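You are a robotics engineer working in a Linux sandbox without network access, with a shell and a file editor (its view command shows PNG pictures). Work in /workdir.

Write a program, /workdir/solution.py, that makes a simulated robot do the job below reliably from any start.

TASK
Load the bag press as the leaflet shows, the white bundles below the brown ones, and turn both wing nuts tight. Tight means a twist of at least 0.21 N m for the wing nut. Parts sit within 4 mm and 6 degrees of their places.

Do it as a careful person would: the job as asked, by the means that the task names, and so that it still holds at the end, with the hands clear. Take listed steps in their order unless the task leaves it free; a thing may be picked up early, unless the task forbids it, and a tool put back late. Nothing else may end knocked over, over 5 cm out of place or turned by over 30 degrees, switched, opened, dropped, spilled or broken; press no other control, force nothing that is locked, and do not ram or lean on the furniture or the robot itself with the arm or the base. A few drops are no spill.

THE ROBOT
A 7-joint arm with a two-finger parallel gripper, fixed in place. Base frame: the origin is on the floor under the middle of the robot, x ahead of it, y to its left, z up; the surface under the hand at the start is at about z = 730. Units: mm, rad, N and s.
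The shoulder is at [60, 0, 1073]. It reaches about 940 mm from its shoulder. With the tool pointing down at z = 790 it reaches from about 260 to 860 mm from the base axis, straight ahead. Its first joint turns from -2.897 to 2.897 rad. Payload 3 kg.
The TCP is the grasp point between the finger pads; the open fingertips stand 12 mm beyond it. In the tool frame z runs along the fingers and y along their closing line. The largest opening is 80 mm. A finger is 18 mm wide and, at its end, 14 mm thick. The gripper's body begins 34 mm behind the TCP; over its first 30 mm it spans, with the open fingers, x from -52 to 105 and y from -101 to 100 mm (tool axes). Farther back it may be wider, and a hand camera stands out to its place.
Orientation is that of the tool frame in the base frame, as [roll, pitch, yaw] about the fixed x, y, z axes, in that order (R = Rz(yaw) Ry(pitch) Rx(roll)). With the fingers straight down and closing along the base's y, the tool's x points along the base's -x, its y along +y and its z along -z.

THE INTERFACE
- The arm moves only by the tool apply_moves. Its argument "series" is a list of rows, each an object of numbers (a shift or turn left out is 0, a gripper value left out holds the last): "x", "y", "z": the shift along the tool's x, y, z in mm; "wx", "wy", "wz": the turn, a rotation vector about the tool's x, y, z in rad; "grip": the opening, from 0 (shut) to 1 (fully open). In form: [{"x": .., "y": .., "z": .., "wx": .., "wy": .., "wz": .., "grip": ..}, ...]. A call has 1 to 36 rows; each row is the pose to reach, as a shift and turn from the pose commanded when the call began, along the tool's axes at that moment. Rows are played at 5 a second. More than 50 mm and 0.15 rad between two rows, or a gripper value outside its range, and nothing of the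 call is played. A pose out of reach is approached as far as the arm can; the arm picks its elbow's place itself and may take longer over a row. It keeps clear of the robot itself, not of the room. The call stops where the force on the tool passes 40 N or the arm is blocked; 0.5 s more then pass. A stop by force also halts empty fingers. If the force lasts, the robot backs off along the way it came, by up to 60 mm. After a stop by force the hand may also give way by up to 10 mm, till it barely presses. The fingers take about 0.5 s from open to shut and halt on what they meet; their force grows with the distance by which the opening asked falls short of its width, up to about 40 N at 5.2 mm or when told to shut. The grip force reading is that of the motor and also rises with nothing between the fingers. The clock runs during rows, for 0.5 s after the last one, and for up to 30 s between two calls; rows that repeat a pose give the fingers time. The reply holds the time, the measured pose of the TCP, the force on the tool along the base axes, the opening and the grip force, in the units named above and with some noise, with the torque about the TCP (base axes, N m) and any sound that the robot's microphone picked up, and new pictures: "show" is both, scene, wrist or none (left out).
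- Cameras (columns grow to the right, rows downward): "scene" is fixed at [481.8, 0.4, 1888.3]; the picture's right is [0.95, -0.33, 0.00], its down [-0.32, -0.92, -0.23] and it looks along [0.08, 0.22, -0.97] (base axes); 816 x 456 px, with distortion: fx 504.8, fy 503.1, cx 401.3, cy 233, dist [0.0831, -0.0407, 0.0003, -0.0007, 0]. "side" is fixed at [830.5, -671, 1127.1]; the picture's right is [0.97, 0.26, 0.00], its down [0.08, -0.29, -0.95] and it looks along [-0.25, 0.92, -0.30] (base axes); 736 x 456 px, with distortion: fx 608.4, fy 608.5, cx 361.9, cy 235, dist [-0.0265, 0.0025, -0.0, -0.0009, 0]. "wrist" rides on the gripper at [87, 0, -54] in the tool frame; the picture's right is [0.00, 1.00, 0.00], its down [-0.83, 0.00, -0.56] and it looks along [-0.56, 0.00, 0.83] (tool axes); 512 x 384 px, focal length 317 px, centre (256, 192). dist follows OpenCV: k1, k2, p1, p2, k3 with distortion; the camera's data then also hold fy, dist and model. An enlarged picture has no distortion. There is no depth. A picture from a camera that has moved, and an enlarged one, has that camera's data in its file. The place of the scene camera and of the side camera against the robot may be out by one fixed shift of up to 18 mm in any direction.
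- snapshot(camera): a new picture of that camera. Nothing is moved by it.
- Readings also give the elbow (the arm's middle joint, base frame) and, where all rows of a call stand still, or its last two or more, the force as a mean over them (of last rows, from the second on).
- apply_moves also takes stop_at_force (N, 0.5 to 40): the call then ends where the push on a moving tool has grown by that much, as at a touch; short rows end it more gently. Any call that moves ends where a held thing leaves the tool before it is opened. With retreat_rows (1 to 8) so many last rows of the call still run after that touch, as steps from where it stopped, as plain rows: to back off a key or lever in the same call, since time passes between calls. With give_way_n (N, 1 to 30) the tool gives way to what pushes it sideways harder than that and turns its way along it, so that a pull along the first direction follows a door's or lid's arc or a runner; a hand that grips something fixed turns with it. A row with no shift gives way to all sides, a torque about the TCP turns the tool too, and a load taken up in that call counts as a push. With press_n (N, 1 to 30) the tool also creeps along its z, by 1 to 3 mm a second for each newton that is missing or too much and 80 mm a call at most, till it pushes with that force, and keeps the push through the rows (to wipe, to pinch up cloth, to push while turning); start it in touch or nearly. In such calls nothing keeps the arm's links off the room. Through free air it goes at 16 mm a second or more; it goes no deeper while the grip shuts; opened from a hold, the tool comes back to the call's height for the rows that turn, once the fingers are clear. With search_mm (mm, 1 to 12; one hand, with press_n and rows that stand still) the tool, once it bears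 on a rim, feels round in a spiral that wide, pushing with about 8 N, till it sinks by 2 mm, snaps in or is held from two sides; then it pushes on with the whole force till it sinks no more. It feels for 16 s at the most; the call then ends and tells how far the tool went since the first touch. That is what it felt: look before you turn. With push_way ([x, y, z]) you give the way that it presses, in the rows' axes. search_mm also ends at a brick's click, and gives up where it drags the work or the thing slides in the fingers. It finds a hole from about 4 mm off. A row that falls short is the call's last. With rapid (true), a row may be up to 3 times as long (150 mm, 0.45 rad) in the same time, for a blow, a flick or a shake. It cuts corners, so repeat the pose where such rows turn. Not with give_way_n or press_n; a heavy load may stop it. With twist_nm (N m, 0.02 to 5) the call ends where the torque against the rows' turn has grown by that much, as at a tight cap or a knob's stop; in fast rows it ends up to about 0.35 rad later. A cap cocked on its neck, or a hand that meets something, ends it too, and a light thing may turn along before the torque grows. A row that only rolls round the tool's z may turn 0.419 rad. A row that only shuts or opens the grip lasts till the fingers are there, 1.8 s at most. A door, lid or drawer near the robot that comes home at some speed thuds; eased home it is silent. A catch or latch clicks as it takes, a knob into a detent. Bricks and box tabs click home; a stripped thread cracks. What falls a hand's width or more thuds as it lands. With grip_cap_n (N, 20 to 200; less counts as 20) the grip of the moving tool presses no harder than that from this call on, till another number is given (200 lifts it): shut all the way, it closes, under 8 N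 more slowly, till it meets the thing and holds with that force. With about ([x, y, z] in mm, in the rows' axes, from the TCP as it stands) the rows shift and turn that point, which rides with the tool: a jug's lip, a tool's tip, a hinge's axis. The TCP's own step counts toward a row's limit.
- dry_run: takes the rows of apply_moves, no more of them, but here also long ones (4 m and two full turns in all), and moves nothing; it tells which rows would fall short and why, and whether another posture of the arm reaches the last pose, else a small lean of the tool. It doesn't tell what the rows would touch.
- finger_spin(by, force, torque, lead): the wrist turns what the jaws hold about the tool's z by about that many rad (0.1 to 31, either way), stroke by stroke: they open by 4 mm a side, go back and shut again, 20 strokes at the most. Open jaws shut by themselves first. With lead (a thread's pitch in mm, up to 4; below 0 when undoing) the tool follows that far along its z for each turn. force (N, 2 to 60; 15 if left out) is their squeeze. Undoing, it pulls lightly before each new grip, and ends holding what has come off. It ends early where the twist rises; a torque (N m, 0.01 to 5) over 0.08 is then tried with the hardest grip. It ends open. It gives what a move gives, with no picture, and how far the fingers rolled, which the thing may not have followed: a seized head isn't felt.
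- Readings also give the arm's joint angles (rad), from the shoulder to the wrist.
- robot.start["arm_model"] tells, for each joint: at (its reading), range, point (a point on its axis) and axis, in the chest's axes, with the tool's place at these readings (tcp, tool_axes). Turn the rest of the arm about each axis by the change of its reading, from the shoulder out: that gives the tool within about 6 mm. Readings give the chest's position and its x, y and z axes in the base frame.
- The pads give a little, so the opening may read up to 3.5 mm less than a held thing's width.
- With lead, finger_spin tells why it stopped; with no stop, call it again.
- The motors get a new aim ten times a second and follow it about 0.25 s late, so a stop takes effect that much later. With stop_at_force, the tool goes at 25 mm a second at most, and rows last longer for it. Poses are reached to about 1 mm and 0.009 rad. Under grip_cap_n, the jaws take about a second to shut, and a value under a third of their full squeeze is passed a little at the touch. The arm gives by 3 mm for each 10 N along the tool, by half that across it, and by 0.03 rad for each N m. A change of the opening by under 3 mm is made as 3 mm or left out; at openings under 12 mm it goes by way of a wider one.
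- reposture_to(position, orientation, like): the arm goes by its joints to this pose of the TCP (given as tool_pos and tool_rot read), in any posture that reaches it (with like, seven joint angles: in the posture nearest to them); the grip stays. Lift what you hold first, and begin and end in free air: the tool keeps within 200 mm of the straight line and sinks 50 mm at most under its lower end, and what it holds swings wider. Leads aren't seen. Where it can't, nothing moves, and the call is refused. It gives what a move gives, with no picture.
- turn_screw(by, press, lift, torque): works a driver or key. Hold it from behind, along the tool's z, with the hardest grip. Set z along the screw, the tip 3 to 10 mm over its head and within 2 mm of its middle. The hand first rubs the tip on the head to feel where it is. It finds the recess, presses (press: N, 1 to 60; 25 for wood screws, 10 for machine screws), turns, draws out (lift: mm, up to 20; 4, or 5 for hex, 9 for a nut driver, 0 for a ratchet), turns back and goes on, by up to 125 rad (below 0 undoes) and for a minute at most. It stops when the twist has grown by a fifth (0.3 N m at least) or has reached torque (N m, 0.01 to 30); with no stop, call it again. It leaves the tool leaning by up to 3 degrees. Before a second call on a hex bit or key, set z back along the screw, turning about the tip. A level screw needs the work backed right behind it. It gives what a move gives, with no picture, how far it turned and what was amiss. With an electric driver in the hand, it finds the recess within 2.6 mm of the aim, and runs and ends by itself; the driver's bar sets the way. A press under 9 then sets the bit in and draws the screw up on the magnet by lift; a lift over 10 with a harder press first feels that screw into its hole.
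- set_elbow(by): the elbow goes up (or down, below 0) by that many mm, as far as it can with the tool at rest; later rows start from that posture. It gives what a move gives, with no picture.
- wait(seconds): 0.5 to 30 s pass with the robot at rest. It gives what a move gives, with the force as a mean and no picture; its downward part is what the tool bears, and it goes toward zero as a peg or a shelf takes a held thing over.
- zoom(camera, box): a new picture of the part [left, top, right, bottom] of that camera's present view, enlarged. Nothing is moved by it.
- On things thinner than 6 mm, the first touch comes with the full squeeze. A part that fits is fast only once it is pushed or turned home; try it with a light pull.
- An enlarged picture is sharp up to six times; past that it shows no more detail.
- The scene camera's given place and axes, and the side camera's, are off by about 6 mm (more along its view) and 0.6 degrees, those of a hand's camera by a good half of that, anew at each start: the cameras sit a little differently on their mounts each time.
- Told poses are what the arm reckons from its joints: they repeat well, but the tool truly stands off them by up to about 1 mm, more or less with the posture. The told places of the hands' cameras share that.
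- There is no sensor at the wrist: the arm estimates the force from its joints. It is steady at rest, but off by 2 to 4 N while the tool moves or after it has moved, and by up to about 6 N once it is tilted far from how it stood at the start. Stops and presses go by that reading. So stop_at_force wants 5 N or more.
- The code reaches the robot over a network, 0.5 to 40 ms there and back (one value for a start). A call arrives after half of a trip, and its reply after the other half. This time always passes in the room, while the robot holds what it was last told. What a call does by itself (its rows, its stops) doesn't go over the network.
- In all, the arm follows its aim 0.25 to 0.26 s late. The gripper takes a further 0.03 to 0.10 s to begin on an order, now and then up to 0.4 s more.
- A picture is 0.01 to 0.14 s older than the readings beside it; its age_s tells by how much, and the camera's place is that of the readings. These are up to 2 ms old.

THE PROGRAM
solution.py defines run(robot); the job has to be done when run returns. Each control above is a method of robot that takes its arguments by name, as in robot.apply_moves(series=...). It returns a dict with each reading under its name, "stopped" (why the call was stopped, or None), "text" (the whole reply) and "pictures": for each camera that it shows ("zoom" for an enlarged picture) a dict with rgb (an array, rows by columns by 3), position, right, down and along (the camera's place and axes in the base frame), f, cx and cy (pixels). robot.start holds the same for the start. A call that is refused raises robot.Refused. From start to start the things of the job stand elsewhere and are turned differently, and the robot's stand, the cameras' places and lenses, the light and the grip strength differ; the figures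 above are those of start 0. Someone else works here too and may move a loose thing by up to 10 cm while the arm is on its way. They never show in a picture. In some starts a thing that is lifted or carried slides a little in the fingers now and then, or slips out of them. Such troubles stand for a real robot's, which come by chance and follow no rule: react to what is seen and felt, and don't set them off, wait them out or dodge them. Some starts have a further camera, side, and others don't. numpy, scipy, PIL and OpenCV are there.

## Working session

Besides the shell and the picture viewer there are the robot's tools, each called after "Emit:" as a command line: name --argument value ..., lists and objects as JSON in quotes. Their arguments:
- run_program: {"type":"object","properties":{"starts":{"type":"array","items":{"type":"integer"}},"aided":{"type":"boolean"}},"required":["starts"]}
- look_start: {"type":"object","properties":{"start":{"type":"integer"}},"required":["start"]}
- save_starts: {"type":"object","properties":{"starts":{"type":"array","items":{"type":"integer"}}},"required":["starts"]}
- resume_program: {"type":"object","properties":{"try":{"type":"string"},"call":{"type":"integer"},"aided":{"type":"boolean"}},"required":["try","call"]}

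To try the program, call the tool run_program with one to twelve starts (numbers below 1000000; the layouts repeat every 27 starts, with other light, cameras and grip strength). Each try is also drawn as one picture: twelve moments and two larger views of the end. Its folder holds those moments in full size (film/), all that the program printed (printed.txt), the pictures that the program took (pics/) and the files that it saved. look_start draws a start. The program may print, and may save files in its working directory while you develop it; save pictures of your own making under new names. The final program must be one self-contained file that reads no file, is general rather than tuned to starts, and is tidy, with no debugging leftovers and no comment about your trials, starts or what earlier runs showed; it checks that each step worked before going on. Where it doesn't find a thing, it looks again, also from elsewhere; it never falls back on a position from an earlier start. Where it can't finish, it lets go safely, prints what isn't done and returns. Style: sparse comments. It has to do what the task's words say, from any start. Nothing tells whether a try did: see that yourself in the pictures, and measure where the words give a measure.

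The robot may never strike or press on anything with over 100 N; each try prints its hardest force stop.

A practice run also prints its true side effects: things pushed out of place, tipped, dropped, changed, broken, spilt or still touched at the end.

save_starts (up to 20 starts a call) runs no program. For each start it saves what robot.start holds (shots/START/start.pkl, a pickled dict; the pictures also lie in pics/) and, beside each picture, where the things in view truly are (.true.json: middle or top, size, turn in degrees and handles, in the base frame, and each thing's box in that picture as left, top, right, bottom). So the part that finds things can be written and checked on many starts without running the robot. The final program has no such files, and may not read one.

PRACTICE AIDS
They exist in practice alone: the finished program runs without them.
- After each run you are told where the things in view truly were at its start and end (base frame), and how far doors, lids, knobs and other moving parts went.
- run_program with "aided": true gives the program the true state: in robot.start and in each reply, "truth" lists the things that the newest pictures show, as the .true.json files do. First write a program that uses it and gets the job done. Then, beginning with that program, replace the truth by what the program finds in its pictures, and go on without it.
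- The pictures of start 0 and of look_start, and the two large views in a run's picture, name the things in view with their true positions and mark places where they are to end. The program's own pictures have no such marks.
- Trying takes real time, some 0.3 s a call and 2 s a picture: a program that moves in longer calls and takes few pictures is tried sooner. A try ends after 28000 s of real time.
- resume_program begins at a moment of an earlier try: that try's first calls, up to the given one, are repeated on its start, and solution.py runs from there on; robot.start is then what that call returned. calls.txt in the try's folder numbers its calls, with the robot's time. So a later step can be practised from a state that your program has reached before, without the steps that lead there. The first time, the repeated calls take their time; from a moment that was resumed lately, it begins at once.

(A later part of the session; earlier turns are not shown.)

```bash
cd /workdir; cat src/j_job.py
```

```text
# ---------------------------------------------------------------- the job

TWIST = 0.8
LEAD = 1.5
ATTEMPTS = 15


class Job:
    """lost is where the hand last missed or lost a part; fall is a slab that fell and hasn't been seen to."""

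    def __init__(self, robot):
        self.arm, self.room = Arm(robot), Room()
        self.chain = self.arm.chain
        self.plan = Planner(self.arm, HandCamera(self.arm), self.room)
        self.hand = Hand(self.arm, self.plan, self.room)
        self.eyes = Eyes(robot, self.hand)
        self.lost = self.fall = None
        self.tries = 0

    def steps(self):
        """Each has a name, an action and a test of its outcome."""
        yield "finding the press", self.eyes.get_bearings, None
        for number, kind in enumerate(ORDER, 1):
            yield f"layer {number} ({kind})", self.lay_slab, partial(self.stacked, number)
        for number, end in enumerate((-1, 1), 1):
            yield f"washer {number}", partial(self.put_washer, end), partial(self.eyes.washer_on, end)
        for number, end in enumerate((-1, 1), 1):
            yield f"wing nut {number}", partial(self.put_nut, end), partial(self.eyes.nut_on, end)
        yield "tightening the wing nuts", self.tighten, None

    def attempt(self, action, test):
        self.lost, self.tries, reason = None, 0, "it didn't pass its check"
        for snag in self.room.of("snag"):
            self.room.forget(snag)
        while self.tries < ATTEMPTS:
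            try:
                action()
                self.lost = None
                if not test:
                    return
            except Trouble as trouble:
                reason = trouble
                self.tries += 4 * isinstance(trouble, Missing)
                self.recover()
            with suppress(Trouble):
                if test and test():
                    return
            self.tries += 1
        raise Trouble(reason)

    def recover(self):
        """Ends with the hand empty and up; what it held goes back where it was taken."""
        arm, hand = self.arm, self.hand
        with suppress(Trouble):
            if hand.held and hand.holds():
                hand.set_down(hand.grasp.tool)
        self.lost = at_height(arm.pose.p, TABLE)
        if hand.held and hand.held.kind in COLOUR_OF:
            self.fall = Thing(hand.held.kind, arm.pose @ hand.held.pose)
        if hand.held and hand.holds():
            arm.lower(TABLE + 16, 7)
            hand.release()
        hand.held = None
        with suppress(Trouble):
            hand.rise()
        arm.grip(80)

    def search_points(self):
        azimuth = self.chain.azimuth(self.room.bed.p)
        points = [self.chain.polar(azimuth + radians(turn), radius, TABLE)
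                  for turn, radius in product(range(-54, 55, 27), (400, 620))]
        return [point for point in points if self.room.inside(point) > -120]

    def searches(self, kind, near):
        """Ever wider ways to look for a part."""
        eyes, bed = self.eyes, self.room.bed.p
        if near is not None:
            eyes.look_around(near)
        yield
        yield eyes.survey()
        if kind in COLOUR_OF and near is not None:
            yield self.clear_fallen(kind, near)
        for point in self.search_points():
            yield eyes.look_around(point)
        for turn in (0, pi / 2, -pi / 2):
            yield eyes.look_around(bed, turn)
        yield eyes.survey(other_side=True)
        if kind in COLOUR_OF:
            for point in [bed] + self.search_points():
                yield self.clear_fallen(kind, point)

    def find_slab(self, kind):
        """One that fell comes first, since it may be in the way."""
        def order(slab):
            if self.lost is not None:
                return 0, length(slab.pose.p - self.lost)
            return not self.plan.slab_grasp(slab, slab), self.chain.radius(slab.pose.p)

        for _ in self.searches(kind, self.lost):
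            for place in sorted(self.room.of(kind), key=order):
                slab = self.eyes.measure_slab(place)
                if slab:
                    return slab
        raise Missing(f"no {kind} is to be found")

    def find_metal(self, kind, grasp_for):
        room, tried = self.room, []
        rests = room.of("rest")

        def odds(thing):
            on_rest = any(over(rest, thing.pose.p, 5) for rest in rests)
            off_table = max(0, -room.inside(thing.pose.p))
            fallen = self.lost is not None and length(thing.pose.p - self.lost) < 130 and thing.score > 0.22
            return (fallen, thing.kind == kind, off_table < 100, on_rest == (kind == "washer"),
                    thing.score - off_table / 200)

        near = rests[0].pose.p if self.lost is None and kind == "washer" and rests and not room.of(kind) else self.lost
        for _ in self.searches(kind, near):
            for place in sorted(room.of(kind, "metal"), key=odds, reverse=True):
                if sum(length((place.pose.p - point)[:2]) < 20 for point in tried) < 2:
                    tried.append(place.pose.p)
                    thing = self.eyes.measure_metal(place)
                    if thing and thing.kind == kind and grasp_for(thing):
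                        return thing
        raise Missing(f"no {kind} is to be found within reach")

    def pick(self, thing, grasp):
        if not grasp:
            raise Trouble(f"there is no room to get at the {thing.kind}")
        self.hand.hover(grasp, 42 if thing.kind in COLOUR_OF else 32)
        self.eyes.check(thing)
        self.hand.take(thing, grasp)

    def move_slab(self, slab, grasp):
        """Lays it flat in a handy place."""
        hand, plan = self.hand, self.plan
        self.pick(slab, grasp)
        hand.rise(CARRY + 0.7 * SIZES[slab.kind][0] * abs(slab.pose.R[2, 0]))
        return hand.set_down(plan.setting_down(hand.held, grasp.pitch, 70, lambda laid: plan.slab_grasp(laid, None, 3)))

    def clear_fallen(self, kind, point):
        """Gets a slab off what it has fallen on, if there is one near the point."""
        for _ in range(5):
            slab = self.eyes.fallen_slab(kind, point)
            if not slab:
                return
            self.room.things.append(slab)
            try:
                grasp = self.plan.awkward_grasp(slab, slab, lifts=(0, 4))
                if grasp:
                    self.lost = self.move_slab(slab, grasp).pose.p
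                    return
                tool, shift = self.plan.pull_down(slab)
                self.hand.pull_down(tool, shift)
                point = self.lost = at_height(slab.pose.p + shift, TABLE)
            finally:
                self.room.forget(slab)
        raise Trouble(f"the fallen {kind} can't be laid flat")

    def pick_slab(self, kind):
        """One that is hard to get at is first slid or moved to a handier place."""
        hand, plan = self.hand, self.plan
        slab, stuck = self.find_slab(kind), False
        for _ in range(8):
            if not plan.slab_grasp(slab, slab):
                self.eyes.confirm_metal_near(slab)
            if grasp := plan.slab_grasp(slab, slab):
                return self.pick(slab, grasp)
            before, grasp = slab.pose, plan.awkward_grasp(slab, slab)
            slide = None if stuck and grasp else plan.drag(slab)
            if slide:
                hand.drag(slab, *slide)
            else:
                slab = self.move_slab(slab, grasp)
            slab = self.eyes.measure_slab(slab) or self.find_slab(kind)
            stuck = length(slab.pose.p - before.p) < 6
        raise Trouble(f"the {kind} can't be brought into reach")

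    def hold_over(self, targets, gap):
        """Brings the held thing over the handiest target, gap above the studs; gives the tool's pose at the target."""
        held = self.hand.held
        targets = [target for target in targets if self.plan.reaches(target @ held.pose.inverse())]
        if not targets:
            raise Trouble("the press is out of reach")
        target = min(targets, key=lambda target: self.plan.roll_to(target @ held.pose.inverse()))
        self.hand.fly(target @ held.pose.inverse())
        if "bundle" not in held.kind:
            self.eyes.in_hand()
        tool = target @ held.pose.inverse()
        self.arm.settle(tool.shifted((self.room.stud(1)[2] + gap - target.p[2]) * UP))
        return tool

    def put_down(self, z, margin):
        self.arm.lower(z, 8)
        self.hand.check_hold()
        if self.arm.pose.p[2] > z + margin:
            raise Trouble(f"the {self.hand.held.kind} doesn't go down")
        self.arm.ease_off()
        self.hand.release()
        self.hand.rise()

    def after_fall(self):
        """The slab may have landed on other things, and may have shifted the bundle on top of the stack."""
        room = self.room
        self.clear_fallen(self.fall.kind, at_height(self.fall.pose.p, TABLE))
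        self.fall = None
        if "bundle" in room.parts[-1].kind:
            kind = room.parts.pop().kind
            if not self.slab_laid() and not self.askew(kind):
                self.clear_fallen(kind, room.bed.p)

    def askew(self, kind):
        """A slab that is on the stack but not in its place, if there is one."""
        slabs = (slab for slab in self.room.of(kind) if slab.pose.p[2] > TABLE + 5)
        return next((slab for slab in slabs if over(self.room.press()[0], slab.pose.p, 0)), None)

    def lay_slab(self):
        room = self.room
        if self.fall:
            self.after_fall()
        elif self.lost is not None and self.tries % 3 == 0:
            self.clear_fallen(ORDER[room.layers()], self.lost)
        kind = ORDER[room.layers()]
        if slab := self.askew(kind):
            room.forget(slab)
            self.pick(slab, self.plan.slab_grasp(slab, None))
        else:
            self.pick_slab(kind)
        tool = self.hold_over([room.bed @ frame(z=room.top(), yaw=end) for end in (0, pi)], 4)
        self.put_down(tool.p[2] - 2, 7 if "bundle" in kind else 5)

    def stacked(self, number):
        return self.slab_laid() and self.room.layers() == number

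    def slab_laid(self):
        """Whether the next layer is in its place; if so, it counts as part of the press from now on."""
        room = self.room
        kind = ORDER[room.layers()]
        self.eyes.find_studs()
        slab = self.eyes.top_slab(kind)
        if slab.score < (0.38 if self.lost is None else 0.5):
            return False
        pose = room.bed.inverse() @ slab.pose
        if length(pose.p[:2]) > (2.9 if "bundle" in kind else 3.5) or abs(wrap(pose.yaw, pi)) > radians(2.5):
            room.add(Thing(kind, slab.pose.lifted_to(room.seat(0)[2] + 1)))
            return False
        room.things = [thing for thing in room.things if not over(slab, thing.pose.p, 0)]
        room.parts.append(Thing(kind, frame(z=room.top())))
        return True

    def put_washer(self, end):
        self.eyes.find_stud(end)
        washer = self.find_metal("washer", self.plan.washer_grasp)
        self.pick(washer, self.plan.washer_grasp(washer))
        tool = self.hold_over([Pose(self.room.seat(end), yawed(radians(turn))) for turn in range(0, 360, 15)], 3)
        self.put_down(tool.p[2] + 1, 4)

    def raise_nut(self, nut, grasp):
        """Tips a nut up as far as the hand can; one that leans on its wings is only laid flat."""
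        hand = self.hand
        self.pick(nut, grasp)
        turn = tilt_of(nut) - radians(88) if tilt_of(nut) > radians(100) else radians(75)
        pitch = np.clip(grasp.pitch - np.sign(grasp.pitch) * turn, radians(-28), radians(45))
        return hand.set_down(self.plan.setting_down(hand.held, pitch, 64, self.plan.suits_nut))

    def stand_nut(self):
        """Gets a nut upright on the table, by way of a handier place where need be."""
        hand, plan = self.hand, self.plan
        nut = self.find_metal("nut", plan.loose_grasp)
        for _ in range(8):
            if stands(nut) and (grasp := plan.standing_grasp(nut)):
                return nut, grasp
            if lies_level(nut) and (grasp := plan.raising_grasp(nut, nut)):
                nut = self.raise_nut(nut, grasp)
            else:
                grasp = plan.loose_grasp(nut)
                self.pick(nut, grasp)
                nut = hand.set_down(plan.setting_down(hand.held, grasp.pitch, 64, plan.suits_nut))
            self.lost = nut.pose.p
            nut = self.eyes.measure_metal(nut)
            if not nut or nut.kind != "nut":
                nut = self.find_metal("nut", plan.loose_grasp)
        raise Trouble("the nut won't stand")

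    def start_nut(self, end):
        arm, hand, room = self.arm, self.hand, self.room
        self.eyes.find_stud(end)
        self.pick(*self.stand_nut())
        tip = room.stud(end)
        wound_back = hand_at(self.chain.azimuth(tip) + pi + 3.1)
        tool = self.hold_over([Pose(tip, yawed(heading(wound_back @ hand.held.pose.R[:, 0])))], 3)
        arm.lower(tool.p[2] - 4, 7)
        hand.check_hold()
        arm.roll(4.9, 0, 0.25, press_n=6)
        threaded = arm.pose
        arm.play([threaded.shifted(pull * UP) for pull in (1, 2, 3, 4, 4)])
        if arm.pose.p[2] > threaded.p[2] + 1.4:
            raise Trouble("the nut doesn't take on the thread")
        arm.move(threaded.shifted(UP))
        room.parts.append(Thing("metal", room.bed.inverse() @ Pose(tip + 3 * UP, room.bed.R)))
        hand.release()
        hand.rise()

    def put_nut(self, end):
        if not self.eyes.nut_on(end):
            self.start_nut(end)
        self.screw(end, 5, 0.4)

    def grip_hub(self):
        """Tries a little higher where the fingertips close on the washer."""
        arm = self.arm
        for _ in range(3):
            if 15 < arm.grip(0, grip_cap_n=200) < 24:
                return
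            arm.grip(62)
            arm.move(arm.aim.shifted(2 * UP))
        raise Trouble("the grip missed the nut's hub")

    def screw(self, end, strokes, step):
        """Turns a nut by its hub, half a turn a stroke; tells whether it stood firm against the twist."""
        arm, chain = self.arm, self.chain
        nut = self.eyes.nut_on(end)
        if not nut:
            self.eyes.find_bed()
            raise Trouble("the nut isn't on its stud")
        grip = at_height(nut.pose.p, self.room.seat(end)[2] + SIZES["washer"][2] + 14.5)
        tools = [Pose(grip, hand_at(nut.pose.yaw + side * pi / 2)) for side in (-1, 1)]
        tool = min(tools, key=lambda tool: (chain.solve(tool, 0.15) is None, chain.roll_of(tool)))
        self.hand.fly(tool, 62)
        arm.settle(tool.shifted(28 * UP))
        if not arm.lower(grip[2], 8) and arm.pose.p[2] > grip[2] + 3:
            raise Trouble("the hand met something over the nut")
        for left in reversed(range(strokes)):
            self.grip_hub()
            start = arm.joints[6]
            angle = min(pi, chain.high[6] - 0.2 - start)
            sink = LEAD * angle / (2 * pi)
            free = arm.roll(angle, sink, step, twist_nm=TWIST)
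            rolled = arm.joints[6] - start
            arm.grip(62)
            if not free or not left:
                break
            arm.roll(-pi, -sink, 0.41)
        self.hand.rise()
        # The fingers may slide on the hub till they bear on the wings, so only a look tells if the nut turned.
        after = not free and rolled < 1.2 and self.eyes.nut_on(end)
        return bool(after) and abs(wrap(after.pose.yaw - nut.pose.yaw, pi)) < radians(4)

    def tighten(self):
        """By turns, till both nuts stand firm one after the other."""
        before = False
        for end in (-1, 1) * 14:
            firm = self.screw(end, 1, 0.15)
            if firm and before:
                return
            before = firm
        raise Trouble("the nuts don't get tight")


def run(robot):
    job = Job(robot)
    steps = list(job.steps())
    for done, (name, action, test) in enumerate(steps):
        try:
            job.attempt(action, test)
        except (Trouble, robot.Refused) as trouble:
            print(f"Stopped at {name}: {trouble}. Not done: {', '.join(step[0] for step in steps[done:])}.")
            break
    with suppress(Trouble, robot.Refused):
        job.recover()
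        job.eyes.park()
```

```bash
cd /workdir; cat src/i_eyes.py
```

```text
# ---------------------------------------------------------------- looking

def outline_of(kind):
    return {"washer": washer_outline, "nut": nut_outline}.get(kind, lambda eye: slab_outline(kind, eye))


def stands(nut):
    return tilt_of(nut) < radians(25)


def lies_level(nut):
    """With both wing tips at one height."""
    return tilt_of(nut) > radians(78) and abs(nut.pose.R[2, 1]) < 0.15


class Eyes:
    def __init__(self, robot, hand):
        self.hand, self.arm, self.plan, self.room = hand, hand.arm, hand.plan, hand.room
        self.chain, self.wrist = self.arm.chain, self.plan.camera
        self.scene = Camera(robot, "scene")
        first = View(robot.start["pictures"]["scene"])
        self.middle = first.on_level(first.middle, TABLE)
        self.table_tone = None
        self.skews = cycle((0, 0.4, -0.4))

    def park(self, other_side=False):
        """Takes the arm out of the scene camera's way."""
        middle = self.chain.azimuth(self.room.bed.p if self.room.bed else self.middle)
        side = -1 if (middle > 0) != other_side else 1
        azimuth = np.clip(middle + side * radians(82), -radians(105), radians(105))
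        self.hand.fly(Pose(self.chain.polar(azimuth, 340, TABLE + 350), hand_at(azimuth + pi)), 80)

    def wanted(self):
        """How many of each slab lie about."""
        placed = [part.kind for part in self.room.press()]
        return {kind: (ORDER.count(kind) or 1) - placed.count(kind) for kind in COLOUR_OF}

    def likely(self, view):
        """Tells things that may be parts from what only looks like one. Small ones may have bounced far."""
        room = self.room

        def test(thing):
            on_table = room.area is None or room.inside(thing.pose.p) > (-100 if thing.kind in COLOUR_OF else -250)
            in_reach = 260 < self.chain.radius(thing.pose.p) < 960
            stayed = thing.kind != "rest" or all(length(rest.pose.p - thing.pose.p) < 30 for rest in room.of("rest"))
            return on_table and in_reach and stayed and not room.hidden(middle_of(thing), view.pose.p)

        return test

    def read_scene(self, view):
        room, likely = self.room, self.likely(view)
        slabs = find_all_slabs(view, self.middle, 900, 3, self.wanted(), likely, 0.25)
        room.things = (find_leaflet(view, self.middle) or room.of("leaflet")) + slabs
        room.things += filter(likely, find_metal(view, self.middle, 900, 2, room.things + room.press()))

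    def survey(self, other_side=False):
        self.park(other_side)
        view = self.scene.snapshot()
        self.read_scene(view)
        return view

    def slabs_in(self, view, middle):
        return find_all_slabs(view, middle, 330, 2, self.wanted(), self.likely(view), 0.5)

    def wide_views(self, point, turns):
        """From about these headings, taken against the way from the robot to the point."""
        for turn in turns:
            angles = [self.chain.azimuth(point) + turn]
            for pose in islice(self.plan.viewpoints(at_height(point, TABLE + 120), angles, 90), 1):
                self.hand.fly(pose, 80)
                yield self.wrist.snapshot()

    def look_around(self, point, turn=pi):
        room = self.room
        for view in self.wide_views(point, [turn]):
            for slab in self.slabs_in(view, point):
                room.add(slab)
            metal = find_metal(view, point, 300, 1.25, room.things + room.press())
            for beam in (part for part in room.press() if part.kind == "beam"):
                on_top = find_metal(view, beam.pose.p, 150, 1.25, [], room.seat(0)[2])
                metal += [thing for thing in on_top if over(beam, thing.pose.p, 0)]
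            studs = view.project([room.stud(-1), room.stud(1)])
            for thing in filter(self.likely(view), metal):
                apart = np.linalg.norm(studs - view.project(middle_of(thing)), axis=1).min() > 20
                if apart and clearance(middle_of(thing), room.of("washer", "nut")) > 8:
                    room.add(thing)

    def get_bearings(self):
        """Finds the press and the parts, and calibrates both cameras on them."""
        room = self.room
        room.things, room.bed, room.area = [], None, None
        self.scene.base = self.wrist.base = self.wrist.mount = frame()
        for other_side in (False, True):
            scene = self.survey(other_side)
            if room.of("bed"):
                break
        else:
            raise Trouble("the press isn't to be found")
        seen = [thing for thing in room.things if thing.kind in COLOUR_OF]
        room.bed = rough = room.of("bed")[0].pose
        room.things = room.of("leaflet")
        views = self.calibrate()
        self.table_tone = views[0].table_tone()
        pairs = [(rough.p, room.bed.p)]
        for view in views:
            for slab, old in product(self.slabs_in(view, room.bed.p), seen):
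                if slab.kind == old.kind and length(slab.pose.p - room.bed.p - old.pose.p + rough.p) < 20:
                    pairs.append((old.pose.p, slab.pose.p))
        self.register(scene, pairs)
        self.read_scene(self.scene.corrected(scene))
        room.mark_area(Plan(scene, room.bed.p, 1000, TABLE, 4), self.chain.shoulder)

    def register(self, view, pairs):
        """Shifts, turns and raises the scene camera so that it sees things where they were measured."""
        seen, measured = (np.array([complex(*p[:2]) for p in side]) for side in zip(*pairs))
        a, b = seen - seen.mean(), measured - measured.mean()
        gain = (np.vdot(a, b) + 1e4) / (np.vdot(a, a) + 1e4)
        eye, R = view.told.p, yawed(np.angle(gain))
        foot = measured.mean() + gain * (complex(*eye[:2]) - seen.mean())
        self.scene.base = Pose(np.array([foot.real, foot.imag, TABLE + abs(gain) * (eye[2] - TABLE)]) - R @ eye, R)

    def along_bed(self):
        """Both headings, the handier first."""
        bed = self.room.bed
        return sorted((bed.yaw, bed.yaw + pi), key=lambda angle: self.plan.roll_to(Pose(bed.p, hand_at(angle))))

    def calibrate(self):
        """Looks at the studs from far and near, and from opposite sides; gives two wide views of the bed."""
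        arm, room, wrist = self.arm, self.room, self.wrist
        wide, looks, offsets, skew = [], [], [], next(self.skews)

        def look(end):
            view = wrist.zoom(room.stud(end), 22)
            looks.append((end, view))
            offsets.append(view.told.p - (arm.pose @ wrist.eye).p)

        for angle in self.chain.azimuth(room.bed.p) + skew + np.array([pi, 0]):
            self.hand.fly(Pose(at_height(room.bed.p + 80 * way(angle), TABLE + 290), hand_at(angle)), 80)
            wide.append(wrist.snapshot())
            guesses = [room.bed] + [bed.pose for bed in find_slabs(wide[-1], "bed", room.bed.p, 300, 2, 1)]
            bed, share = max((refit_slab(wide[-1], "bed", guess) for guess in guesses), key=lambda pair: pair[1])
            if share < 0.45:
                raise Trouble("the press isn't where it seemed to be")
            room.bed = frame(*bed.p[:2], TABLE, room.bed.yaw + wrap(bed.yaw - room.bed.yaw, pi))
            for end in (-1, 1):
                look(end)
        self.adjust(looks, 15)
        for angle in np.add(self.along_bed(), skew):
            for end in (-1, 1):
                tip = room.stud(end)
                self.hand.fly(Pose(tip + 60 * UP - 45 * way(angle), hand_at(angle)))
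                look(end)
                arm.move(Pose(tip + 22 * UP, hand_at(angle)))
                look(end)
        wrist.base = frame(*-np.mean(offsets, axis=0))
        self.adjust(looks, 12)
        if self.adjust(looks, 3) < 0.7:
            raise Trouble("the hand's camera couldn't be calibrated")
        return [wrist.corrected(view) for view in wide]

    def adjust(self, looks, reach):
        """Fits the bed's pose and the camera's mount to the looks at the studs; gives the share that agree."""
        bed, wrist = self.room.bed, self.wrist
        sightings = []
        for end, view in looks:
            tip, share = fit_stud(wrist.corrected(view), self.room.stud(end), reach)
            ray = view.pose.local(tip.p)
            if share > 0.35:
                sightings.append((wrist.base @ view.told, [end * STUD_X, 0, STUD_HEIGHT], ray[:2] / ray[2]))
        spread = np.array([30, 30, 0.7, 0.2, 4, 4, 5, 0.01, 0.01, 0.01])

        def poses(x):
            return bed.lifted_to(TABLE) @ frame(*x[:4]), frame().nudged(x[4:])

        def misses(x):
            placed, mount = poses(x)
            tips = [((told @ mount).local(placed.place(tip)), ray) for told, tip, ray in sightings]
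            return np.concatenate([x / spread] + [(tip[:2] - ray * tip[2]) / 0.3 for tip, ray in tips])

        fit = least_squares(misses, np.zeros(10), x_scale=spread, loss="soft_l1", f_scale=2)
        fit = least_squares(misses, fit.x, x_scale=spread, loss="cauchy", f_scale=2)
        self.room.bed, wrist.mount = poses(fit.x)
        return np.sum(0.3 * np.linalg.norm(fit.fun[10:].reshape(-1, 2), axis=1) < 0.8) / len(looks)

    def over_stud(self, end, angle, radius):
        tip = self.room.stud(end)
        self.hand.fly(Pose(tip + 70 * UP - 55 * way(angle), hand_at(angle)), 80)
        return self.wrist.zoom(tip, radius)

    def stud_tip(self, end, angle):
        pose, share = fit_stud(self.over_stud(end, angle, 18), self.room.stud(end), 8)
        return pose.p if share > 0.55 else None

    def find_bed(self):
        """For when the press has been moved: looks for its topmost long part."""
        room = self.room
        part = [part for part in room.parts if part.kind in ("bed", "board", "beam")][-1]
        angle = self.along_bed()[0]
        self.hand.fly(Pose(at_height(room.bed.p + 40 * way(angle), part.pose.p[2] + TABLE + 320), hand_at(angle)), 80)
        view = self.wrist.snapshot()
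        guesses = [room.bed @ part.pose @ frame(yaw=radians(turn)) for turn in range(-44, 45, 2)]
        found = search_edges(view, outline_of(part.kind), guesses, 120, 2)[:4]
        pose, share = max((fit_slab(view, part.kind, pose) for _, pose in found), key=lambda pair: pair[1])
        if share > 0.55:
            room.bed = pose.lifted_to(room.bed.p[2])

    def find_studs(self):
        """Measures again where the press stands."""
        room = self.room
        for _ in range(2):
            angle = self.along_bed()[0]
            a, b = (self.stud_tip(end, angle) for end in (-1, 1))
            if a is not None and b is not None and abs(length(b - a) - 2 * STUD_X) < 2:
                room.bed = Pose(at_height((a + b) / 2, room.bed.p[2]), yawed(heading(b - a)))
                return
            self.find_bed()
        raise Trouble("the studs aren't to be seen")

    def find_stud(self, end):
        """The same, for work at one stud."""
        room = self.room
        for angle in self.along_bed():
            tip = self.stud_tip(end, angle)
            if tip is not None:
                room.bed = room.bed.shifted(tip - room.stud(end))
                return
            self.find_bed()
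        raise Trouble("the stud isn't to be seen")

    def look_along(self, slab, skip=0):
        top = slab.pose.place([0, 0, SIZES[slab.kind][2]])
        angles = slab.pose.yaw, slab.pose.yaw + pi
        poses = list(islice(self.plan.viewpoints(top + UP, angles, SIZES[slab.kind][0] / 2 - 50), skip + 1))
        if not poses:
            raise Trouble(f"there is no place to look at the {slab.kind} from")
        self.hand.fly(poses[-1], 80)
        return self.wrist.snapshot()

    def measure_slab(self, slab):
        """Looks till it is found where it was expected; None if it isn't there."""
        room, failures = self.room, 0
        for _ in range(4):
            room.forget(slab)
            view = self.look_along(slab, failures)
            found = self.slabs_in(view, slab.pose.p)
            for thing in found:
                room.add(thing)
            near = [thing for thing in found if thing.kind == slab.kind and length(thing.pose.p - slab.pose.p) < 150]
            if not near:
                near = self.by_edges(view, slab)
            if not near:
                failures += 1
                if failures == 2:
                    break
                continue
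            expected, slab = slab.pose, min(near, key=lambda thing: length(thing.pose.p - slab.pose.p))
            if length(slab.pose.p - expected.p) < 20 and abs(wrap(slab.pose.yaw - expected.yaw, pi)) < 0.15:
                return slab
        return None

    def by_edges(self, view, slab):
        """Where a slab touches something of its own colour, only its edges tell it."""
        pose, share = refit_slab(view, slab.kind, slab.pose)
        slab = Thing(slab.kind, pose.lifted_to(TABLE), share)
        others = self.room.of(*COLOUR_OF) + self.room.press()
        if share < (0.55 if "bundle" in slab.kind else 0.75) or overlap(slab, others):
            return []
        if not has_colour(view, slab.kind, pose, self.table_tone):
            return []
        self.room.add(slab)
        return [slab]

    def fallen_slab(self, kind, point):
        """A slab near the point that leans on other things or lies on them, if there is one. Flat ones are noted."""
        room, turns = self.room, np.radians([180, 290, 70])
        others = [thing for thing in room.things if thing.kind in COLOUR_OF and thing.kind != kind]
        others += [part for part in room.press() if part.kind in COLOUR_OF]

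        def flat(slab):
            return tilt_of(slab) < radians(2.5) and abs(underside(slab) - TABLE) < 4

        views, looks = list(self.wide_views(point, turns)), 0
        for slab in find_fallen(views, kind, at_height(point, TABLE), room.top(), self.table_tone):
            if slab.score < 0.48 or looks == 3:
                break
            if overlap(slab, others) or not TABLE - 5 < underside(slab) < TABLE + STUD_HEIGHT + 5:
                continue
            others.append(slab)
            if not flat(slab):
                looks += 1
                slab = fit_fallen(list(self.wide_views(middle_of(slab), turns)), kind, slab.pose)
            if slab.score > 0.55 and flat(slab):
                room.add(Thing(kind, frame(*slab.pose.p[:2], TABLE, slab.pose.yaw), slab.score))
            elif slab.score > 0.55:
                room.things = [old for old in room.things if old.kind != kind or not over(slab, old.pose.p, 20)]
                return slab
        return None

    def identify(self, view, place):
        """The washer or nut near that place, if there is one."""
        point, floors = middle_of(place), self.room.floors(place.pose.p)
        base = min(floors, key=lambda z: abs(z - place.pose.p[2]))
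        things = [Thing("nut", *fit_nut(view, point, 25, base)), Thing("washer", *fit_washer(view, point, 25, floors))]
        things = [thing for thing in things if thing.score > 0.45 and greyness(view, thing, self.table_tone) > 0.45]
        return max(things, key=lambda thing: thing.score, default=None)

    def measure_metal(self, place):
        """Tells a washer from a nut, and measures it from two sides; None if it is neither."""
        room, thing, views = self.room, place, []
        room.forget(place)
        for pose in self.plan.viewpoints(middle_of(place) + 15 * UP):
            if views and pose.apart(self.arm.pose)[1] < 0.5:
                continue
            self.hand.fly(pose, 80)
            views.append(self.wrist.zoom(middle_of(thing), 50))
            if len(views) == 2:
                break
            thing = self.identify(views[0], place)
            if not thing:
                return None
        if not views:
            return None
        spread = [3, 3, 3, 0.15, 0.15, 0.15 * (thing.kind == "nut")]
        if thing.kind == "nut" and stands(thing):
            # Its sides mirror the table, so its tilt can't be told; it stands flat on its hub.
            floor = min(room.floors(thing.pose.p), key=lambda z: abs(z - thing.pose.p[2]))
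            thing.pose = frame(*thing.pose.place(HUB_HEIGHT * UP)[:2], floor, thing.pose.yaw)
            spread = [3, 3, 1, 0, 0, 0.15]
        thing.pose, thing.score = fit_pose(views, outline_of(thing.kind), thing.pose, spread, [4, 3, 2, 1.5, 1, 0.8])
        if thing.score < 0.44 or min(length((thing.pose.p - room.stud(end))[:2]) for end in (-1, 1)) < 6:
            return None
        if tilt_of(thing) < radians(6):
            thing.pose = frame(*thing.pose.p, thing.pose.yaw)
        # Depth is the least certain, so the part is slid along the line of sight onto what it lies on.
        rise = min(np.array(room.floors(middle_of(thing))) - underside(thing), key=abs)
        sight = np.mean([view.pose.p for view in views], axis=0) - middle_of(thing)
        if abs(rise) < 5.5:
            thing.pose = thing.pose.shifted(sight * rise / sight[2])
        room.add(thing)
        return thing

    def confirm_metal_near(self, slab):
        """A speck on the table may have been taken for a part that is in the way."""
        for place in self.room.obstacles():
            if place in self.room.of("metal") and gaps_to(place.pose.p, slab) < 100:
                self.measure_metal(place)

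    def check(self, thing):
        """A last look from close above, which also places a bundle's end more exactly."""
        if thing.kind in COLOUR_OF:
            pose, share = fit_slab(self.wrist.snapshot(), thing.kind, thing.pose)
        else:
            view, spread = self.wrist.zoom(middle_of(thing), 32), [1.5, 1.5, 1.5, 0.03, 0.03, 0.03]
            pose, share = fit_pose([view], outline_of(thing.kind), thing.pose, spread, [3, 2.5, 2, 1.5, 1, 0.7])
        if share < (0.55 if thing.kind in ("board", "beam") else 0.35) or length(pose.p - thing.pose.p) > 3.5:
            raise Trouble(f"the {thing.kind} isn't where it was")
        if "bundle" in thing.kind:
            thing.pose = thing.pose @ frame(thing.pose.local(pose.p)[0])

    def in_hand(self):
        """Measures how the held thing sits in the fingers, where it may have slid or tilted."""
        held, tool = self.hand.held, self.arm.pose
        if held.kind in COLOUR_OF:
            view, spread, reaches = self.wrist.snapshot(), [0, 1, 3, 0, 0.08, 0.02], [4, 3, 2, 1.2, 0.8, 0.5]
        else:
            tilt = 0.1 if held.kind == "washer" else 0.01
            view, spread, reaches = self.wrist.zoom(tool.p, 28), [2, 2, 2, tilt, tilt, 0], [2.5, 2, 1.5, 1, 0.7, 0.5]
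        slides = [frame().nudged([0, 0, z, 0, pitch, 0]) for z, pitch in ((0, 0), (3, 0), (-3, 0), (0, 0.1), (0, -0.1))]
        fits = [fit_pose([view], outline_of(held.kind), tool @ slide @ held.pose, spread, reaches) for slide in slides]
        pose, share = max(fits, key=lambda pair: pair[1] - 0.04 * (pair is not fits[0]))
        if share > (0.48 if held.kind == "nut" else 0.75):
            held.pose = tool.inverse() @ pose
        return share

    def top_slab(self, kind):
        """The best fit of a new slab of this kind on the stack, rated by its short edges."""
        expected = self.room.bed @ frame(z=self.room.top())
        view = self.look_along(Thing(kind, expected))
        guesses = [expected @ frame(yaw=radians(turn)) for turn in range(-30, 31, 2)]
        _, pose = search_edges(view, outline_of(kind), guesses, 30, 1.2)[0]
        pose, _ = fit_pose([view], outline_of(kind), pose, [4, 4, 1, 0, 0, 0.03], [3, 2, 1.5, 1.2])

        def cross_edges(eye):
            points, tangents = slab_outline(kind, eye)
            across = np.abs(tangents[:, 0]) < 1
            return points[across], tangents[across]

        _, share = fit_pose([view], cross_edges, pose, [0.1, 0, 0, 0, 0, 0], [1.2])
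        return Thing(kind, pose, share)

    def washer_on(self, end):
        seat = self.room.seat(end)
        view = self.over_stud(end, self.along_bed()[0], 36)
        pose, share = fit_washer(view, seat, 6, [seat[2]])
        return share > 0.5 and length(pose.p - seat) < 4

    def nut_on(self, end):
        """The nut on a stud, if there is one."""
        room = self.room
        tip = room.stud(end)
        view = self.over_stud(end, self.chain.azimuth(tip) + pi + 1.5, 40)
        guesses = [frame(*tip - depth * UP, radians(turn)) for depth in (3, 7, 11) for turn in range(0, 180, 6)]
        nut = Thing("nut", *best_fit(view, nut_outline, guesses, 8, 0.5, [2, 2, 3, 0, 0, 0.1], 5))
        if nut.score < 0.4 or greyness(view, nut, self.table_tone) < 0.45:
            return None
        sight = view.pose.p - nut.pose.p
        nut.pose = nut.pose.shifted(sight * (tip[2] - 9 - nut.pose.p[2]) / sight[2])
        room.bed = room.bed.shifted(at_height(nut.pose.p - tip, 0))
        return nut
```

```bash
cd /workdir; cat src/d_models.py; cat dev/trace.py; dev/lg 046_start1025 . 200 | tail -70
```

```text
# ---------------------------------------------------------------- the parts
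# Each has its origin under its middle. An outline gives the points and tangents of the edges that an eye sees.

TABLE = 730.0
STUD_X = 108.0
STUD_HEIGHT = 142.0
RIB_HEIGHT = 8.0
SIZES = {
    "bed": (270, 90, 14), "white bundle": (160, 54, 16), "brown bundle": (160, 54, 16), "board": (256, 56, 10),
    "beam": (256, 56, 22), "rest": (200, 60, 8), "washer": (30, 30, 4), "nut": (18, 50, 26),
    "stud": (10, 10, STUD_HEIGHT), "metal": (44, 44, 20), "snag": (12, 10, 12),
}
ORDER = ("white bundle", "board", "white bundle", "board", "brown bundle", "board", "brown bundle", "beam")
WING = np.array([(7, 2.7), (12.3, 2.7), (24, 11.8), (24.8, 14.5), (24.8, 22), (23.6, 24.8), (21, 26), (17.5, 26),
                 (15, 24.3), (7, 11)])
WING_NORMALS = np.array([(b - a)[::-1] * [1, -1] / length(b - a) for a, b in zip(WING, WING[1:])])
HUB_RADIUS, HUB_HEIGHT, BORE_RADIUS = 9.0, 12.3, 5.2


def segment(a, b, gap=5.0):
    a, b = np.array(a, float), np.array(b, float)
    n = max(1, round(length(b - a) / gap))
    return a + np.outer((np.arange(n) + 0.5) / n, b - a), np.tile((b - a) / length(b - a), (n, 1))


def circle(middle, radius, n, facing=0.0, half=pi):
    angles = facing + half * ((np.arange(n) + 0.5) * 2 / n - 1)
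    cos, sin = np.cos(angles), np.sin(angles)
    return middle + radius * np.c_[cos, sin, np.zeros(n)], np.c_[-sin, cos, np.zeros(n)]


def flanks(middle, radius, bottom, top, eye, gap):
    """The two lines that bound an upright cylinder."""
    toward = eye - middle
    angle = math.acos(min(1, radius / max(length(toward[:2]), 1e-6)))
    feet = [middle + radius * way(heading(toward) + side * angle) for side in (-1, 1)]
    return [segment(at_height(foot, bottom), at_height(foot, top), gap) for foot in feet]


def joined(pieces):
    return np.vstack([piece[0] for piece in pieces]), np.vstack([piece[1] for piece in pieces])


def slab_outline(kind, eye):
    half = np.array(SIZES[kind]) / 2
    top = 2 * half[2]
    if eye[2] < half[2]:
        points, tangents = slab_outline(kind, at_height(eye, top - eye[2]))
        return points * [1, 1, -1] + top * UP, tangents
    pieces = []
    for axis, side in product((0, 1), (-1, 1)):
        face_shows = side * eye[axis] > half[axis]
        ends = np.zeros((2, 3))
        ends[:, axis] = side * half[axis]
        ends[:, 1 - axis] = np.array([-1, 1]) * (half[1 - axis] - 3)
        ends[:, 2] = 0 if face_shows and kind != "board" else top
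        pieces.append(segment(*ends, gap=8))
    if kind in ("board", "beam"):
        pieces += [circle(np.array([x, 0, top]), 6.2, 20) for x in (-STUD_X, STUD_X)]
    if "bundle" in kind:
        pieces += [segment((x, -24, top), (x, 24, top), 4) for x in (-15, 15)]
    return joined(pieces)


def stud_outline(eye):
    """With the origin in the middle of the tip."""
    tip = np.zeros(3)
    return joined([circle(tip, 4, 24), circle(-1.5 * UP, 5, 16, heading(eye), 1.8), *flanks(tip, 5, -7, -1.5, eye, 1)])


def washer_outline(eye):
    return joined([circle(4 * UP, 15, 48), circle(4 * UP, 5.5, 24), circle(0 * UP, 15, 14, heading(eye), 1.2)])


def tilt_of(thing):
    return math.acos(np.clip(thing.pose.R[2, 2], -1, 1))


def inside_nut(points):
    x, y, z = np.moveaxis(np.abs(points) * [1, 1, 0] + points * UP, -1, 0)
    r = np.hypot(x, y)
    hub = (r < HUB_RADIUS - 0.2) & (r > BORE_RADIUS + 0.2) & (z > 0.2) & (z < HUB_HEIGHT - 0.2)
    depth = np.stack([y, z], -1) @ WING_NORMALS.T - (WING[:-1] * WING_NORMALS).sum(1)
    return hub | ((x < 1.5) & (y > 7) & (depth.max(-1) < -0.3))


@cache
def nut_skin():
    hub = [circle(z * UP, HUB_RADIUS, 36)[0] for z in np.linspace(0, HUB_HEIGHT, 6)]
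    rim = np.vstack([segment((1.6, *a), (1.6, *b), 1)[0] for a, b in zip(WING, WING[1:])])
    return np.vstack(hub + [rim * [face, side, 1] for face, side in product((-1, 1), repeat=2)])


def nut_outline(eye):
    pieces = flanks(np.zeros(3), HUB_RADIUS, 0.5, HUB_HEIGHT - 0.5, eye, 1.5)
    for z, faces_eye in ((0, eye[2] < 0), (HUB_HEIGHT, eye[2] > HUB_HEIGHT)):
        pieces.append(circle(z * UP, HUB_RADIUS, 32))
        if faces_eye:
            pieces.append(circle(z * UP, BORE_RADIUS, 20))
    for side, face in product((-1, 1), (-1, 1)):
        for a, b, normal in zip(WING, WING[1:], WING_NORMALS):
            rim_shows = normal @ ((side * eye[1], eye[2]) - a) > 0
            if rim_shows != (face * eye[0] > 2):
                pieces.append(segment((1.6 * face, side * a[0], a[1]), (1.6 * face, side * b[0], b[1]), 1.6))
    points, tangents = joined(pieces)
    rays = eye - points
    rays /= np.linalg.norm(rays, axis=1, keepdims=True)
    seen = ~inside_nut(points[:, None] + np.arange(0, 30, 1.5)[:, None] * rays[:, None]).any(1)
    return points[seen], tangents[seen]




# ======== dev trace
import traceback as _tb, time as _time, pickle as _pickle
_LOG=open('log.txt','w'); _D=[0]; _N=[0]; _P=[0]; _JOB=[None]; _TRUTH=[None]
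def _f(x):
    if isinstance(x,Pose):
        e=Rotation.from_matrix(x.R)
        if x.R[2,2]<-.5: s='h%.1f/%.1f'%(math.degrees(x.yaw),math.degrees(math.asin(x.R[2,0])))
        else: s='%.1f/%.1f/%.1f'%tuple(e.as_euler('ZYX',degrees=True))
        return '<%.1f %.1f %.1f %s>'%(*x.p,s)
    if isinstance(x,Thing): return '%s%s%.2f'%(x.kind,_f(x.pose),x.score)
    if isinstance(x,Grasp): return 'G%s%d'%(_f(x.tool),x.opening)
    if isinstance(x,np.ndarray): return str(np.round(x,1).tolist()) if x.size<8 else 'arr'
    if isinstance(x,(list,tuple)): return '['+' '.join(_f(y) for y in x[:4])+(' +%d'%(len(x)-4) if len(x)>4 else '')+']'
    if isinstance(x,(float,np.floating)): return '%.2f'%x
    if isinstance(x,(str,int,bool,np.bool_)) or x is None: return str(x)
    return '.'
def say(*a): _LOG.write('  '*_D[0]+' '.join(x if isinstance(x,str) else _f(x) for x in a)+'\n'); _LOG.flush()
def _wrap(owner,name,deep=True,after=None):
    fn=getattr(owner,name) if owner else globals()[name]
    def w(*a,**k):
        b=a[1:] if owner else a
        if deep: say('>',name,*b,'#%d'%_N[0]); _D[0]+=1
        try: r=fn(*a,**k)
        except Trouble as e:
            if deep: _D[0]-=1
            if not getattr(e,'said',0): say('!!',name,str(e)); e.said=1
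            raise
        if deep: _D[0]-=1
        if not deep: say('=',name,*b,'->',r,*(after(a[0]) if after else ()))
        elif r is not None or after: say('<',name,r,*(after(a[0]) if after else ()))
        return r
    if owner: setattr(owner,name,w)
    else: globals()[name]=w
for _n in 'lay_slab slab_laid after_fall clear_fallen move_slab put_washer put_nut start_nut raise_nut stand_nut screw tighten recover pick hold_over'.split():
    if hasattr(Job,_n): _wrap(Job,_n)
for _n in 'take set_down drag pull_down'.split(): _wrap(Hand,_n)
for _n in 'get_bearings measure_slab measure_metal check fallen_slab'.split(): _wrap(Eyes,_n)
for _n in 'top_slab nut_on slabs_in washer_on identify stud_tip'.split(): _wrap(Eyes,_n,False)
_wrap(Eyes,'adjust',False,lambda s:(s.room.bed,s.wrist.mount,s.wrist.base))
_wrap(Eyes,'register',False,lambda s:(s.scene.base,))
_wrap(Eyes,'look_around',False,lambda s:tuple(s.room.of('metal')))
_ff=find_fallen
def find_fallen(*a):
    r=_ff(*a); d=[]
    for t in r:
        if all(length(t.pose.p-o.pose.p)>15 for o in d): d.append(t)
    say('. find_fallen',*d[:4])
    if _TRUTH[0]: say('. truth',*['%s yaw %s tilt %s'%(t['centre'],t['yaw'],t['tilt']) for t in _TRUTH[0].values() if _NAME.get(t['name'])==a[1]])
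    return r
_ih=Eyes.in_hand
def _ih2(s):
    a=s.hand.held.pose; r=_ih(s); say('= in_hand',s.hand.held.kind,s.hand.held.pose.p-a.p,np.degrees(turn_between(a.R,s.hand.held.pose.R)),r); return r
Eyes.in_hand=_ih2
def _after(name,who,show):
    fn=globals()[name]
    def w(*a):
        import sys
        r=fn(*a)
        if sys._getframe(1).f_code.co_name in who: say('.',name,show(r))
        return r
    globals()[name]=w
_after('fit_stud',['stud_tip'],lambda r:r[1]); _after('fit_washer',['washer_on','identify'],lambda r:r); _after('fit_nut',['identify'],lambda r:r); _after('best_fit',['nut_on'],lambda r:r); _after('greyness',['nut_on','<listcomp>','identify'],lambda r:r)
_pl=Arm.play
def _pl2(s,*a,**k):
    import sys
    r=_pl(s,*a,**k)
    if sys._getframe(1).f_code.co_name=='start_nut': say('= pull',*_st(s))
    return r
Arm.play=_pl2
_wrap(Eyes,'find_bed',False,lambda s:(s.room.bed,))
_wrap(Eyes,'find_studs',False,lambda s:(s.room.bed,))
_wrap(Eyes,'read_scene',False,lambda s:tuple(s.room.things))
_st=lambda s:(s.pose,'F',np.array(s.reply['force']),'T',s.reply['ft_torque'][2],'op',s.opening,str(s.reply['stopped'] or '')[15:45])
for _n in 'lower roll grip'.split(): _wrap(Arm,_n,False,_st)
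_wrap(Arm,'settle',False,lambda s:(s.pose,))
_wrap(Planner,'drag',False)
_fp=fit_pose
def fit_pose(views,outline,guess,spread,reaches):
    r=_fp(views,outline,guess,spread,reaches)
    import sys
    if sys._getframe(1).f_code.co_name=='check' or sys._getframe(2).f_code.co_name=='check': say('fit',guess.inverse()@r[0],r[1])
    return r
_NAME={'press bed':'bed','white bag bundle':'white bundle','brown bag bundle':'brown bundle','press board':'board','press beam':'beam','wing nut':'nut'}
class _Robot:
    def __init__(s,r): s._r=r; s.start=r.start; s.Refused=r.Refused
    def __getattr__(s,n):
        fn=getattr(s._r,n)
        def w(**k):
            o=fn(**k); _N[0]+=1
            if n in('snapshot','zoom'):
                say('pic #%d %s'%(_N[0],k['camera']))
                j=_JOB[0]; T=o.get('truth')
                if T: _TRUTH[0]={i:t for i,t in enumerate(T)}
                import sys
                if T and sys._getframe(3).f_code.co_name=='nut_on':
                    m=j.arm.pose.p
                    say('  truth stud',*[np.array(min((t for t in T if t['name']==x),key=lambda t:length(np.array(t['centre'])-m),default={'centre':[0]})['centre']) for x in('wing nut','washer')])
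                if T and j and j.hand.held:
                    mine=j.arm.pose@j.hand.held.pose; m=middle_of(Thing(j.hand.held.kind,mine))
                    t=min(T,key=lambda t:length(np.array(t['centre'])-m)); say('  truth held',t['name'],(np.array(t['centre'])-m)@j.arm.pose.R,wrap(t['yaw']-math.degrees(mine.yaw),180),t['tilt'])
            if n=='reposture_to': say('reposture #%d'%_N[0])
            if o.get('stopped') and not(k.get('stop_at_force') or k.get('twist_nm')): say('STOP #%d'%_N[0],str(o['stopped']))
            for key in set(o)-set(s.start)-{'truth','mean force','stops so far','stops so far 1',*[x for x in o if x.startswith(('stopped','stops so'))],"joints allow a turn about the tool's z of"}:
                if n=='apply_moves': say('key',key,str(o[key])[:80])
            return o
        return w
_init=Job.__init__
def _i(s,r): _init(s,r); _JOB[0]=s
Job.__init__=_i
_run=run
def run(robot):
    t=_time.process_time()
    try: _run(_Robot(robot))
    except Exception: say(_tb.format_exc()); print(_tb.format_exc()[-600:])
    say('END calls',_N[0],'cpu',_time.process_time()-t,'time',_JOB[0].arm.reply['time_s'])
    print('calls',_N[0],'troubles:',' | '.join(l.strip()[3:].replace('stopped in row','row').split(';')[0][:60] for l in open('log.txt') if l.strip().startswith('!!'))[:500])
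    if 'truth' in robot.start:
        T=robot.snapshot(camera='scene')['truth']; b=[t for t in T if t['name']=='press bed']
        if b:
            B=Pose(at_height(b[0]['centre'],0),yawed(radians(b[0]['yaw'])))
            say('FINAL',' '.join('%s(%.0f,%.0f,%.0f,%.0f)'%(_NAME.get(t['name'],t['name'])[:3],*B.local(t['centre']),wrap(t['yaw']-b[0]['yaw'],180)*(t['size'][0]>100)) for t in sorted(T,key=lambda t:t['centre'][2]) if t['name'] not in('press bed','washer rest','leaflet')))
_dr=Planner.drag
def _dr2(s,slab):
    r=_dr(s,slab)
    if r is None:
        say('room',*s.room.things)
        _pickle.dump(([(t.kind,t.pose.p,t.pose.R,t.score) for t in s.room.things],s.room.area,s.room.bed.p,s.room.bed.R,len(s.room.parts)),open('room%d.pkl'%_N[0],'wb'))
    return r
Planner.drag=_dr2
. fit_washer [<959.2 -150.6 730.0 0.0/-0.0/-0.0> 0.12]
= identify . metal<943.6 -143.9 730.0 0.0>0.41
= slabs_in . [431.7, 147.6, 730.0] -> []
= look_around [431.7, 147.6, 730.0] metal<606.7 -61.2 730.0 0.0>0.69 metal<529.2 -26.2 730.0 0.0>0.65 metal<516.7 31.3 730.0 0.0>0.55 metal<634.2 -78.7 730.0 0.0>0.45 metal<501.7 -8.7 730.0 0.0>0.28 m
> measure_metal metal<606.7 -61.2 730.0 0.0>0.69 #964
. fit_nut [<628.9 -64.8 739.5 -12.8/67.8/89.8> 0.43]
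. fit_washer [<596.5 -65.4 730.0 -0.0/0.0/-0.0> 0.15]
= identify . metal<606.7 -61.2 730.0 0.0>0.69
> measure_metal metal<516.7 31.3 730.0 0.0>0.55 #967
. fit_nut [<530.5 -8.7 741.2 -11.3/67.3/-90.0> 0.47]
. fit_washer [<508.7 13.3 730.0 -0.0/0.0/-0.0> 0.10]
. greyness 0.00
= identify . metal<516.7 31.3 730.0 0.0>0.55
> measure_metal metal<529.2 -26.2 730.0 0.0>0.65 #969
. fit_nut [<531.3 -56.3 740.2 -40.0/67.4/-82.5> 0.30]
. fit_washer [<539.5 -42.7 730.0 0.0> 0.18]
= identify . metal<529.2 -26.2 730.0 0.0>0.65
> measure_metal metal<634.2 -78.7 730.0 0.0>0.45 #971
. fit_nut [<638.2 -73.2 739.8 -10.5/68.1/89.7> 0.45]
. fit_washer [<617.1 -77.6 730.0 0.0> 0.18]
. greyness 0.00
= identify . metal<634.2 -78.7 730.0 0.0>0.45
> measure_metal metal<560.5 -36.2 730.0 0.0>0.22 #973
. fit_nut [<559.7 -46.0 740.4 -5.0/87.4/-84.1> 0.44]
. fit_washer [<562.1 -48.3 730.0 0.0> 0.21]
= identify . metal<560.5 -36.2 730.0 0.0>0.22
> measure_metal metal<501.7 -8.7 730.0 0.0>0.28 #975
. fit_nut [<523.8 -39.1 740.5 -16.5/88.0/-91.0> 0.42]
. fit_washer [<519.7 -32.7 730.0 0.0/-0.0/-0.0> 0.18]
= identify . metal<501.7 -8.7 730.0 0.0>0.28
= slabs_in . [636.1, 228.9, 730.0] -> []
= look_around [636.1, 228.9, 730.0]
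= slabs_in . [324.1, 300.2, 730.0] -> []
= look_around [324.1, 300.2, 730.0]
= look_around [469.4, 465.4, 730.0]
= slabs_in . [158.9, 387.4, 730.0] -> []
= look_around [158.9, 387.4, 730.0] metal<106.4 444.9 730.0 0.0>0.26 metal<163.9 387.4 730.0 0.0>0.20
> measure_metal metal<106.4 444.9 730.0 0.0>0.26 #986
. fit_nut [<98.1 469.1 746.3 41.7/71.4/176.6> 0.43]
. fit_washer [<99.1 425.5 730.0 -0.0/0.0/-0.0> 0.06]
= identify . metal<106.4 444.9 730.0 0.0>0.26
> measure_metal metal<163.9 387.4 730.0 0.0>0.20 #989
. fit_nut [<183.0 357.4 739.2 -139.9/65.5/84.6> 0.42]
. fit_washer [<184.2 379.7 730.0 -0.0/0.0/-0.0> 0.12]
= identify . metal<163.9 387.4 730.0 0.0>0.20
= slabs_in . [213.3, 600.5, 730.0] -> [rest<318.2 678.2 730.0 125.2>0.70]
= look_around [213.3, 600.5, 730.0]
= slabs_in . [-76.1, 604.7, 730.0] -> []
= look_around [-76.1, 604.7, 730.0] metal<-22.4 577.2 730.0 0.0>0.24 metal<-76.1 588.4 730.0 0.0>0.23
> measure_metal metal<-76.1 588.4 730.0 0.0>0.23 #996
. fit_nut [<-84.7 589.3 740.0 101.6/68.0/90.1> 0.43]
. fit_washer [<-57.3 578.5 730.0 0.0/-0.0/-0.0> 0.21]
= identify . metal<-76.1 588.4 730.0 0.0>0.23
> measure_metal metal<-22.4 577.2 730.0 0.0>0.24 #999
. fit_nut [<-7.5 573.0 738.5 -85.1/88.2/87.7> 0.45]
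. fit_washer [<-24.3 567.6 730.0 -0.0/-0.0/0.0> 0.21]
. greyness 1.00
= identify . metal<-22.4 577.2 730.0 0.0>0.24 -> nut<-7.5 573.0 738.5 -85.1/88.2/87.7>0.45
= look_around [455.4, 449.5, 730.0] 0
= look_around [455.4, 449.5, 730.0] 1.57
= look_around [455.4, 449.5, 730.0] -1.57
= read_scene . leaflet<676.3 527.6 730.0 -52.7>0.92 rest<319.9 677.3 730.0 123.7>0.84 metal<526.3 753.6 730.0 0.0>0.53 metal<528.3 721.6 730.0 0.0>0.20
!! stand_nut no nut is to be found within reach
> recover #1007
= grip 80 -> 79.90 <-27.9 328.2 1080.4 h-74.9/-0.0> F [-0.9, 0.5, 0.1] T 0.14 op 79.90 
. best_fit [<378.1 520.8 868.3 54.1> 0.25]
= nut_on 1
> recover #1011
= grip 80 -> 79.90 <327.3 550.7 942.2 h-35.3/0.1> F [-2.0, -0.5, 0.2] T 0.16 op 79.90 
END calls 1016 cpu 171.62 time 1446.50
```

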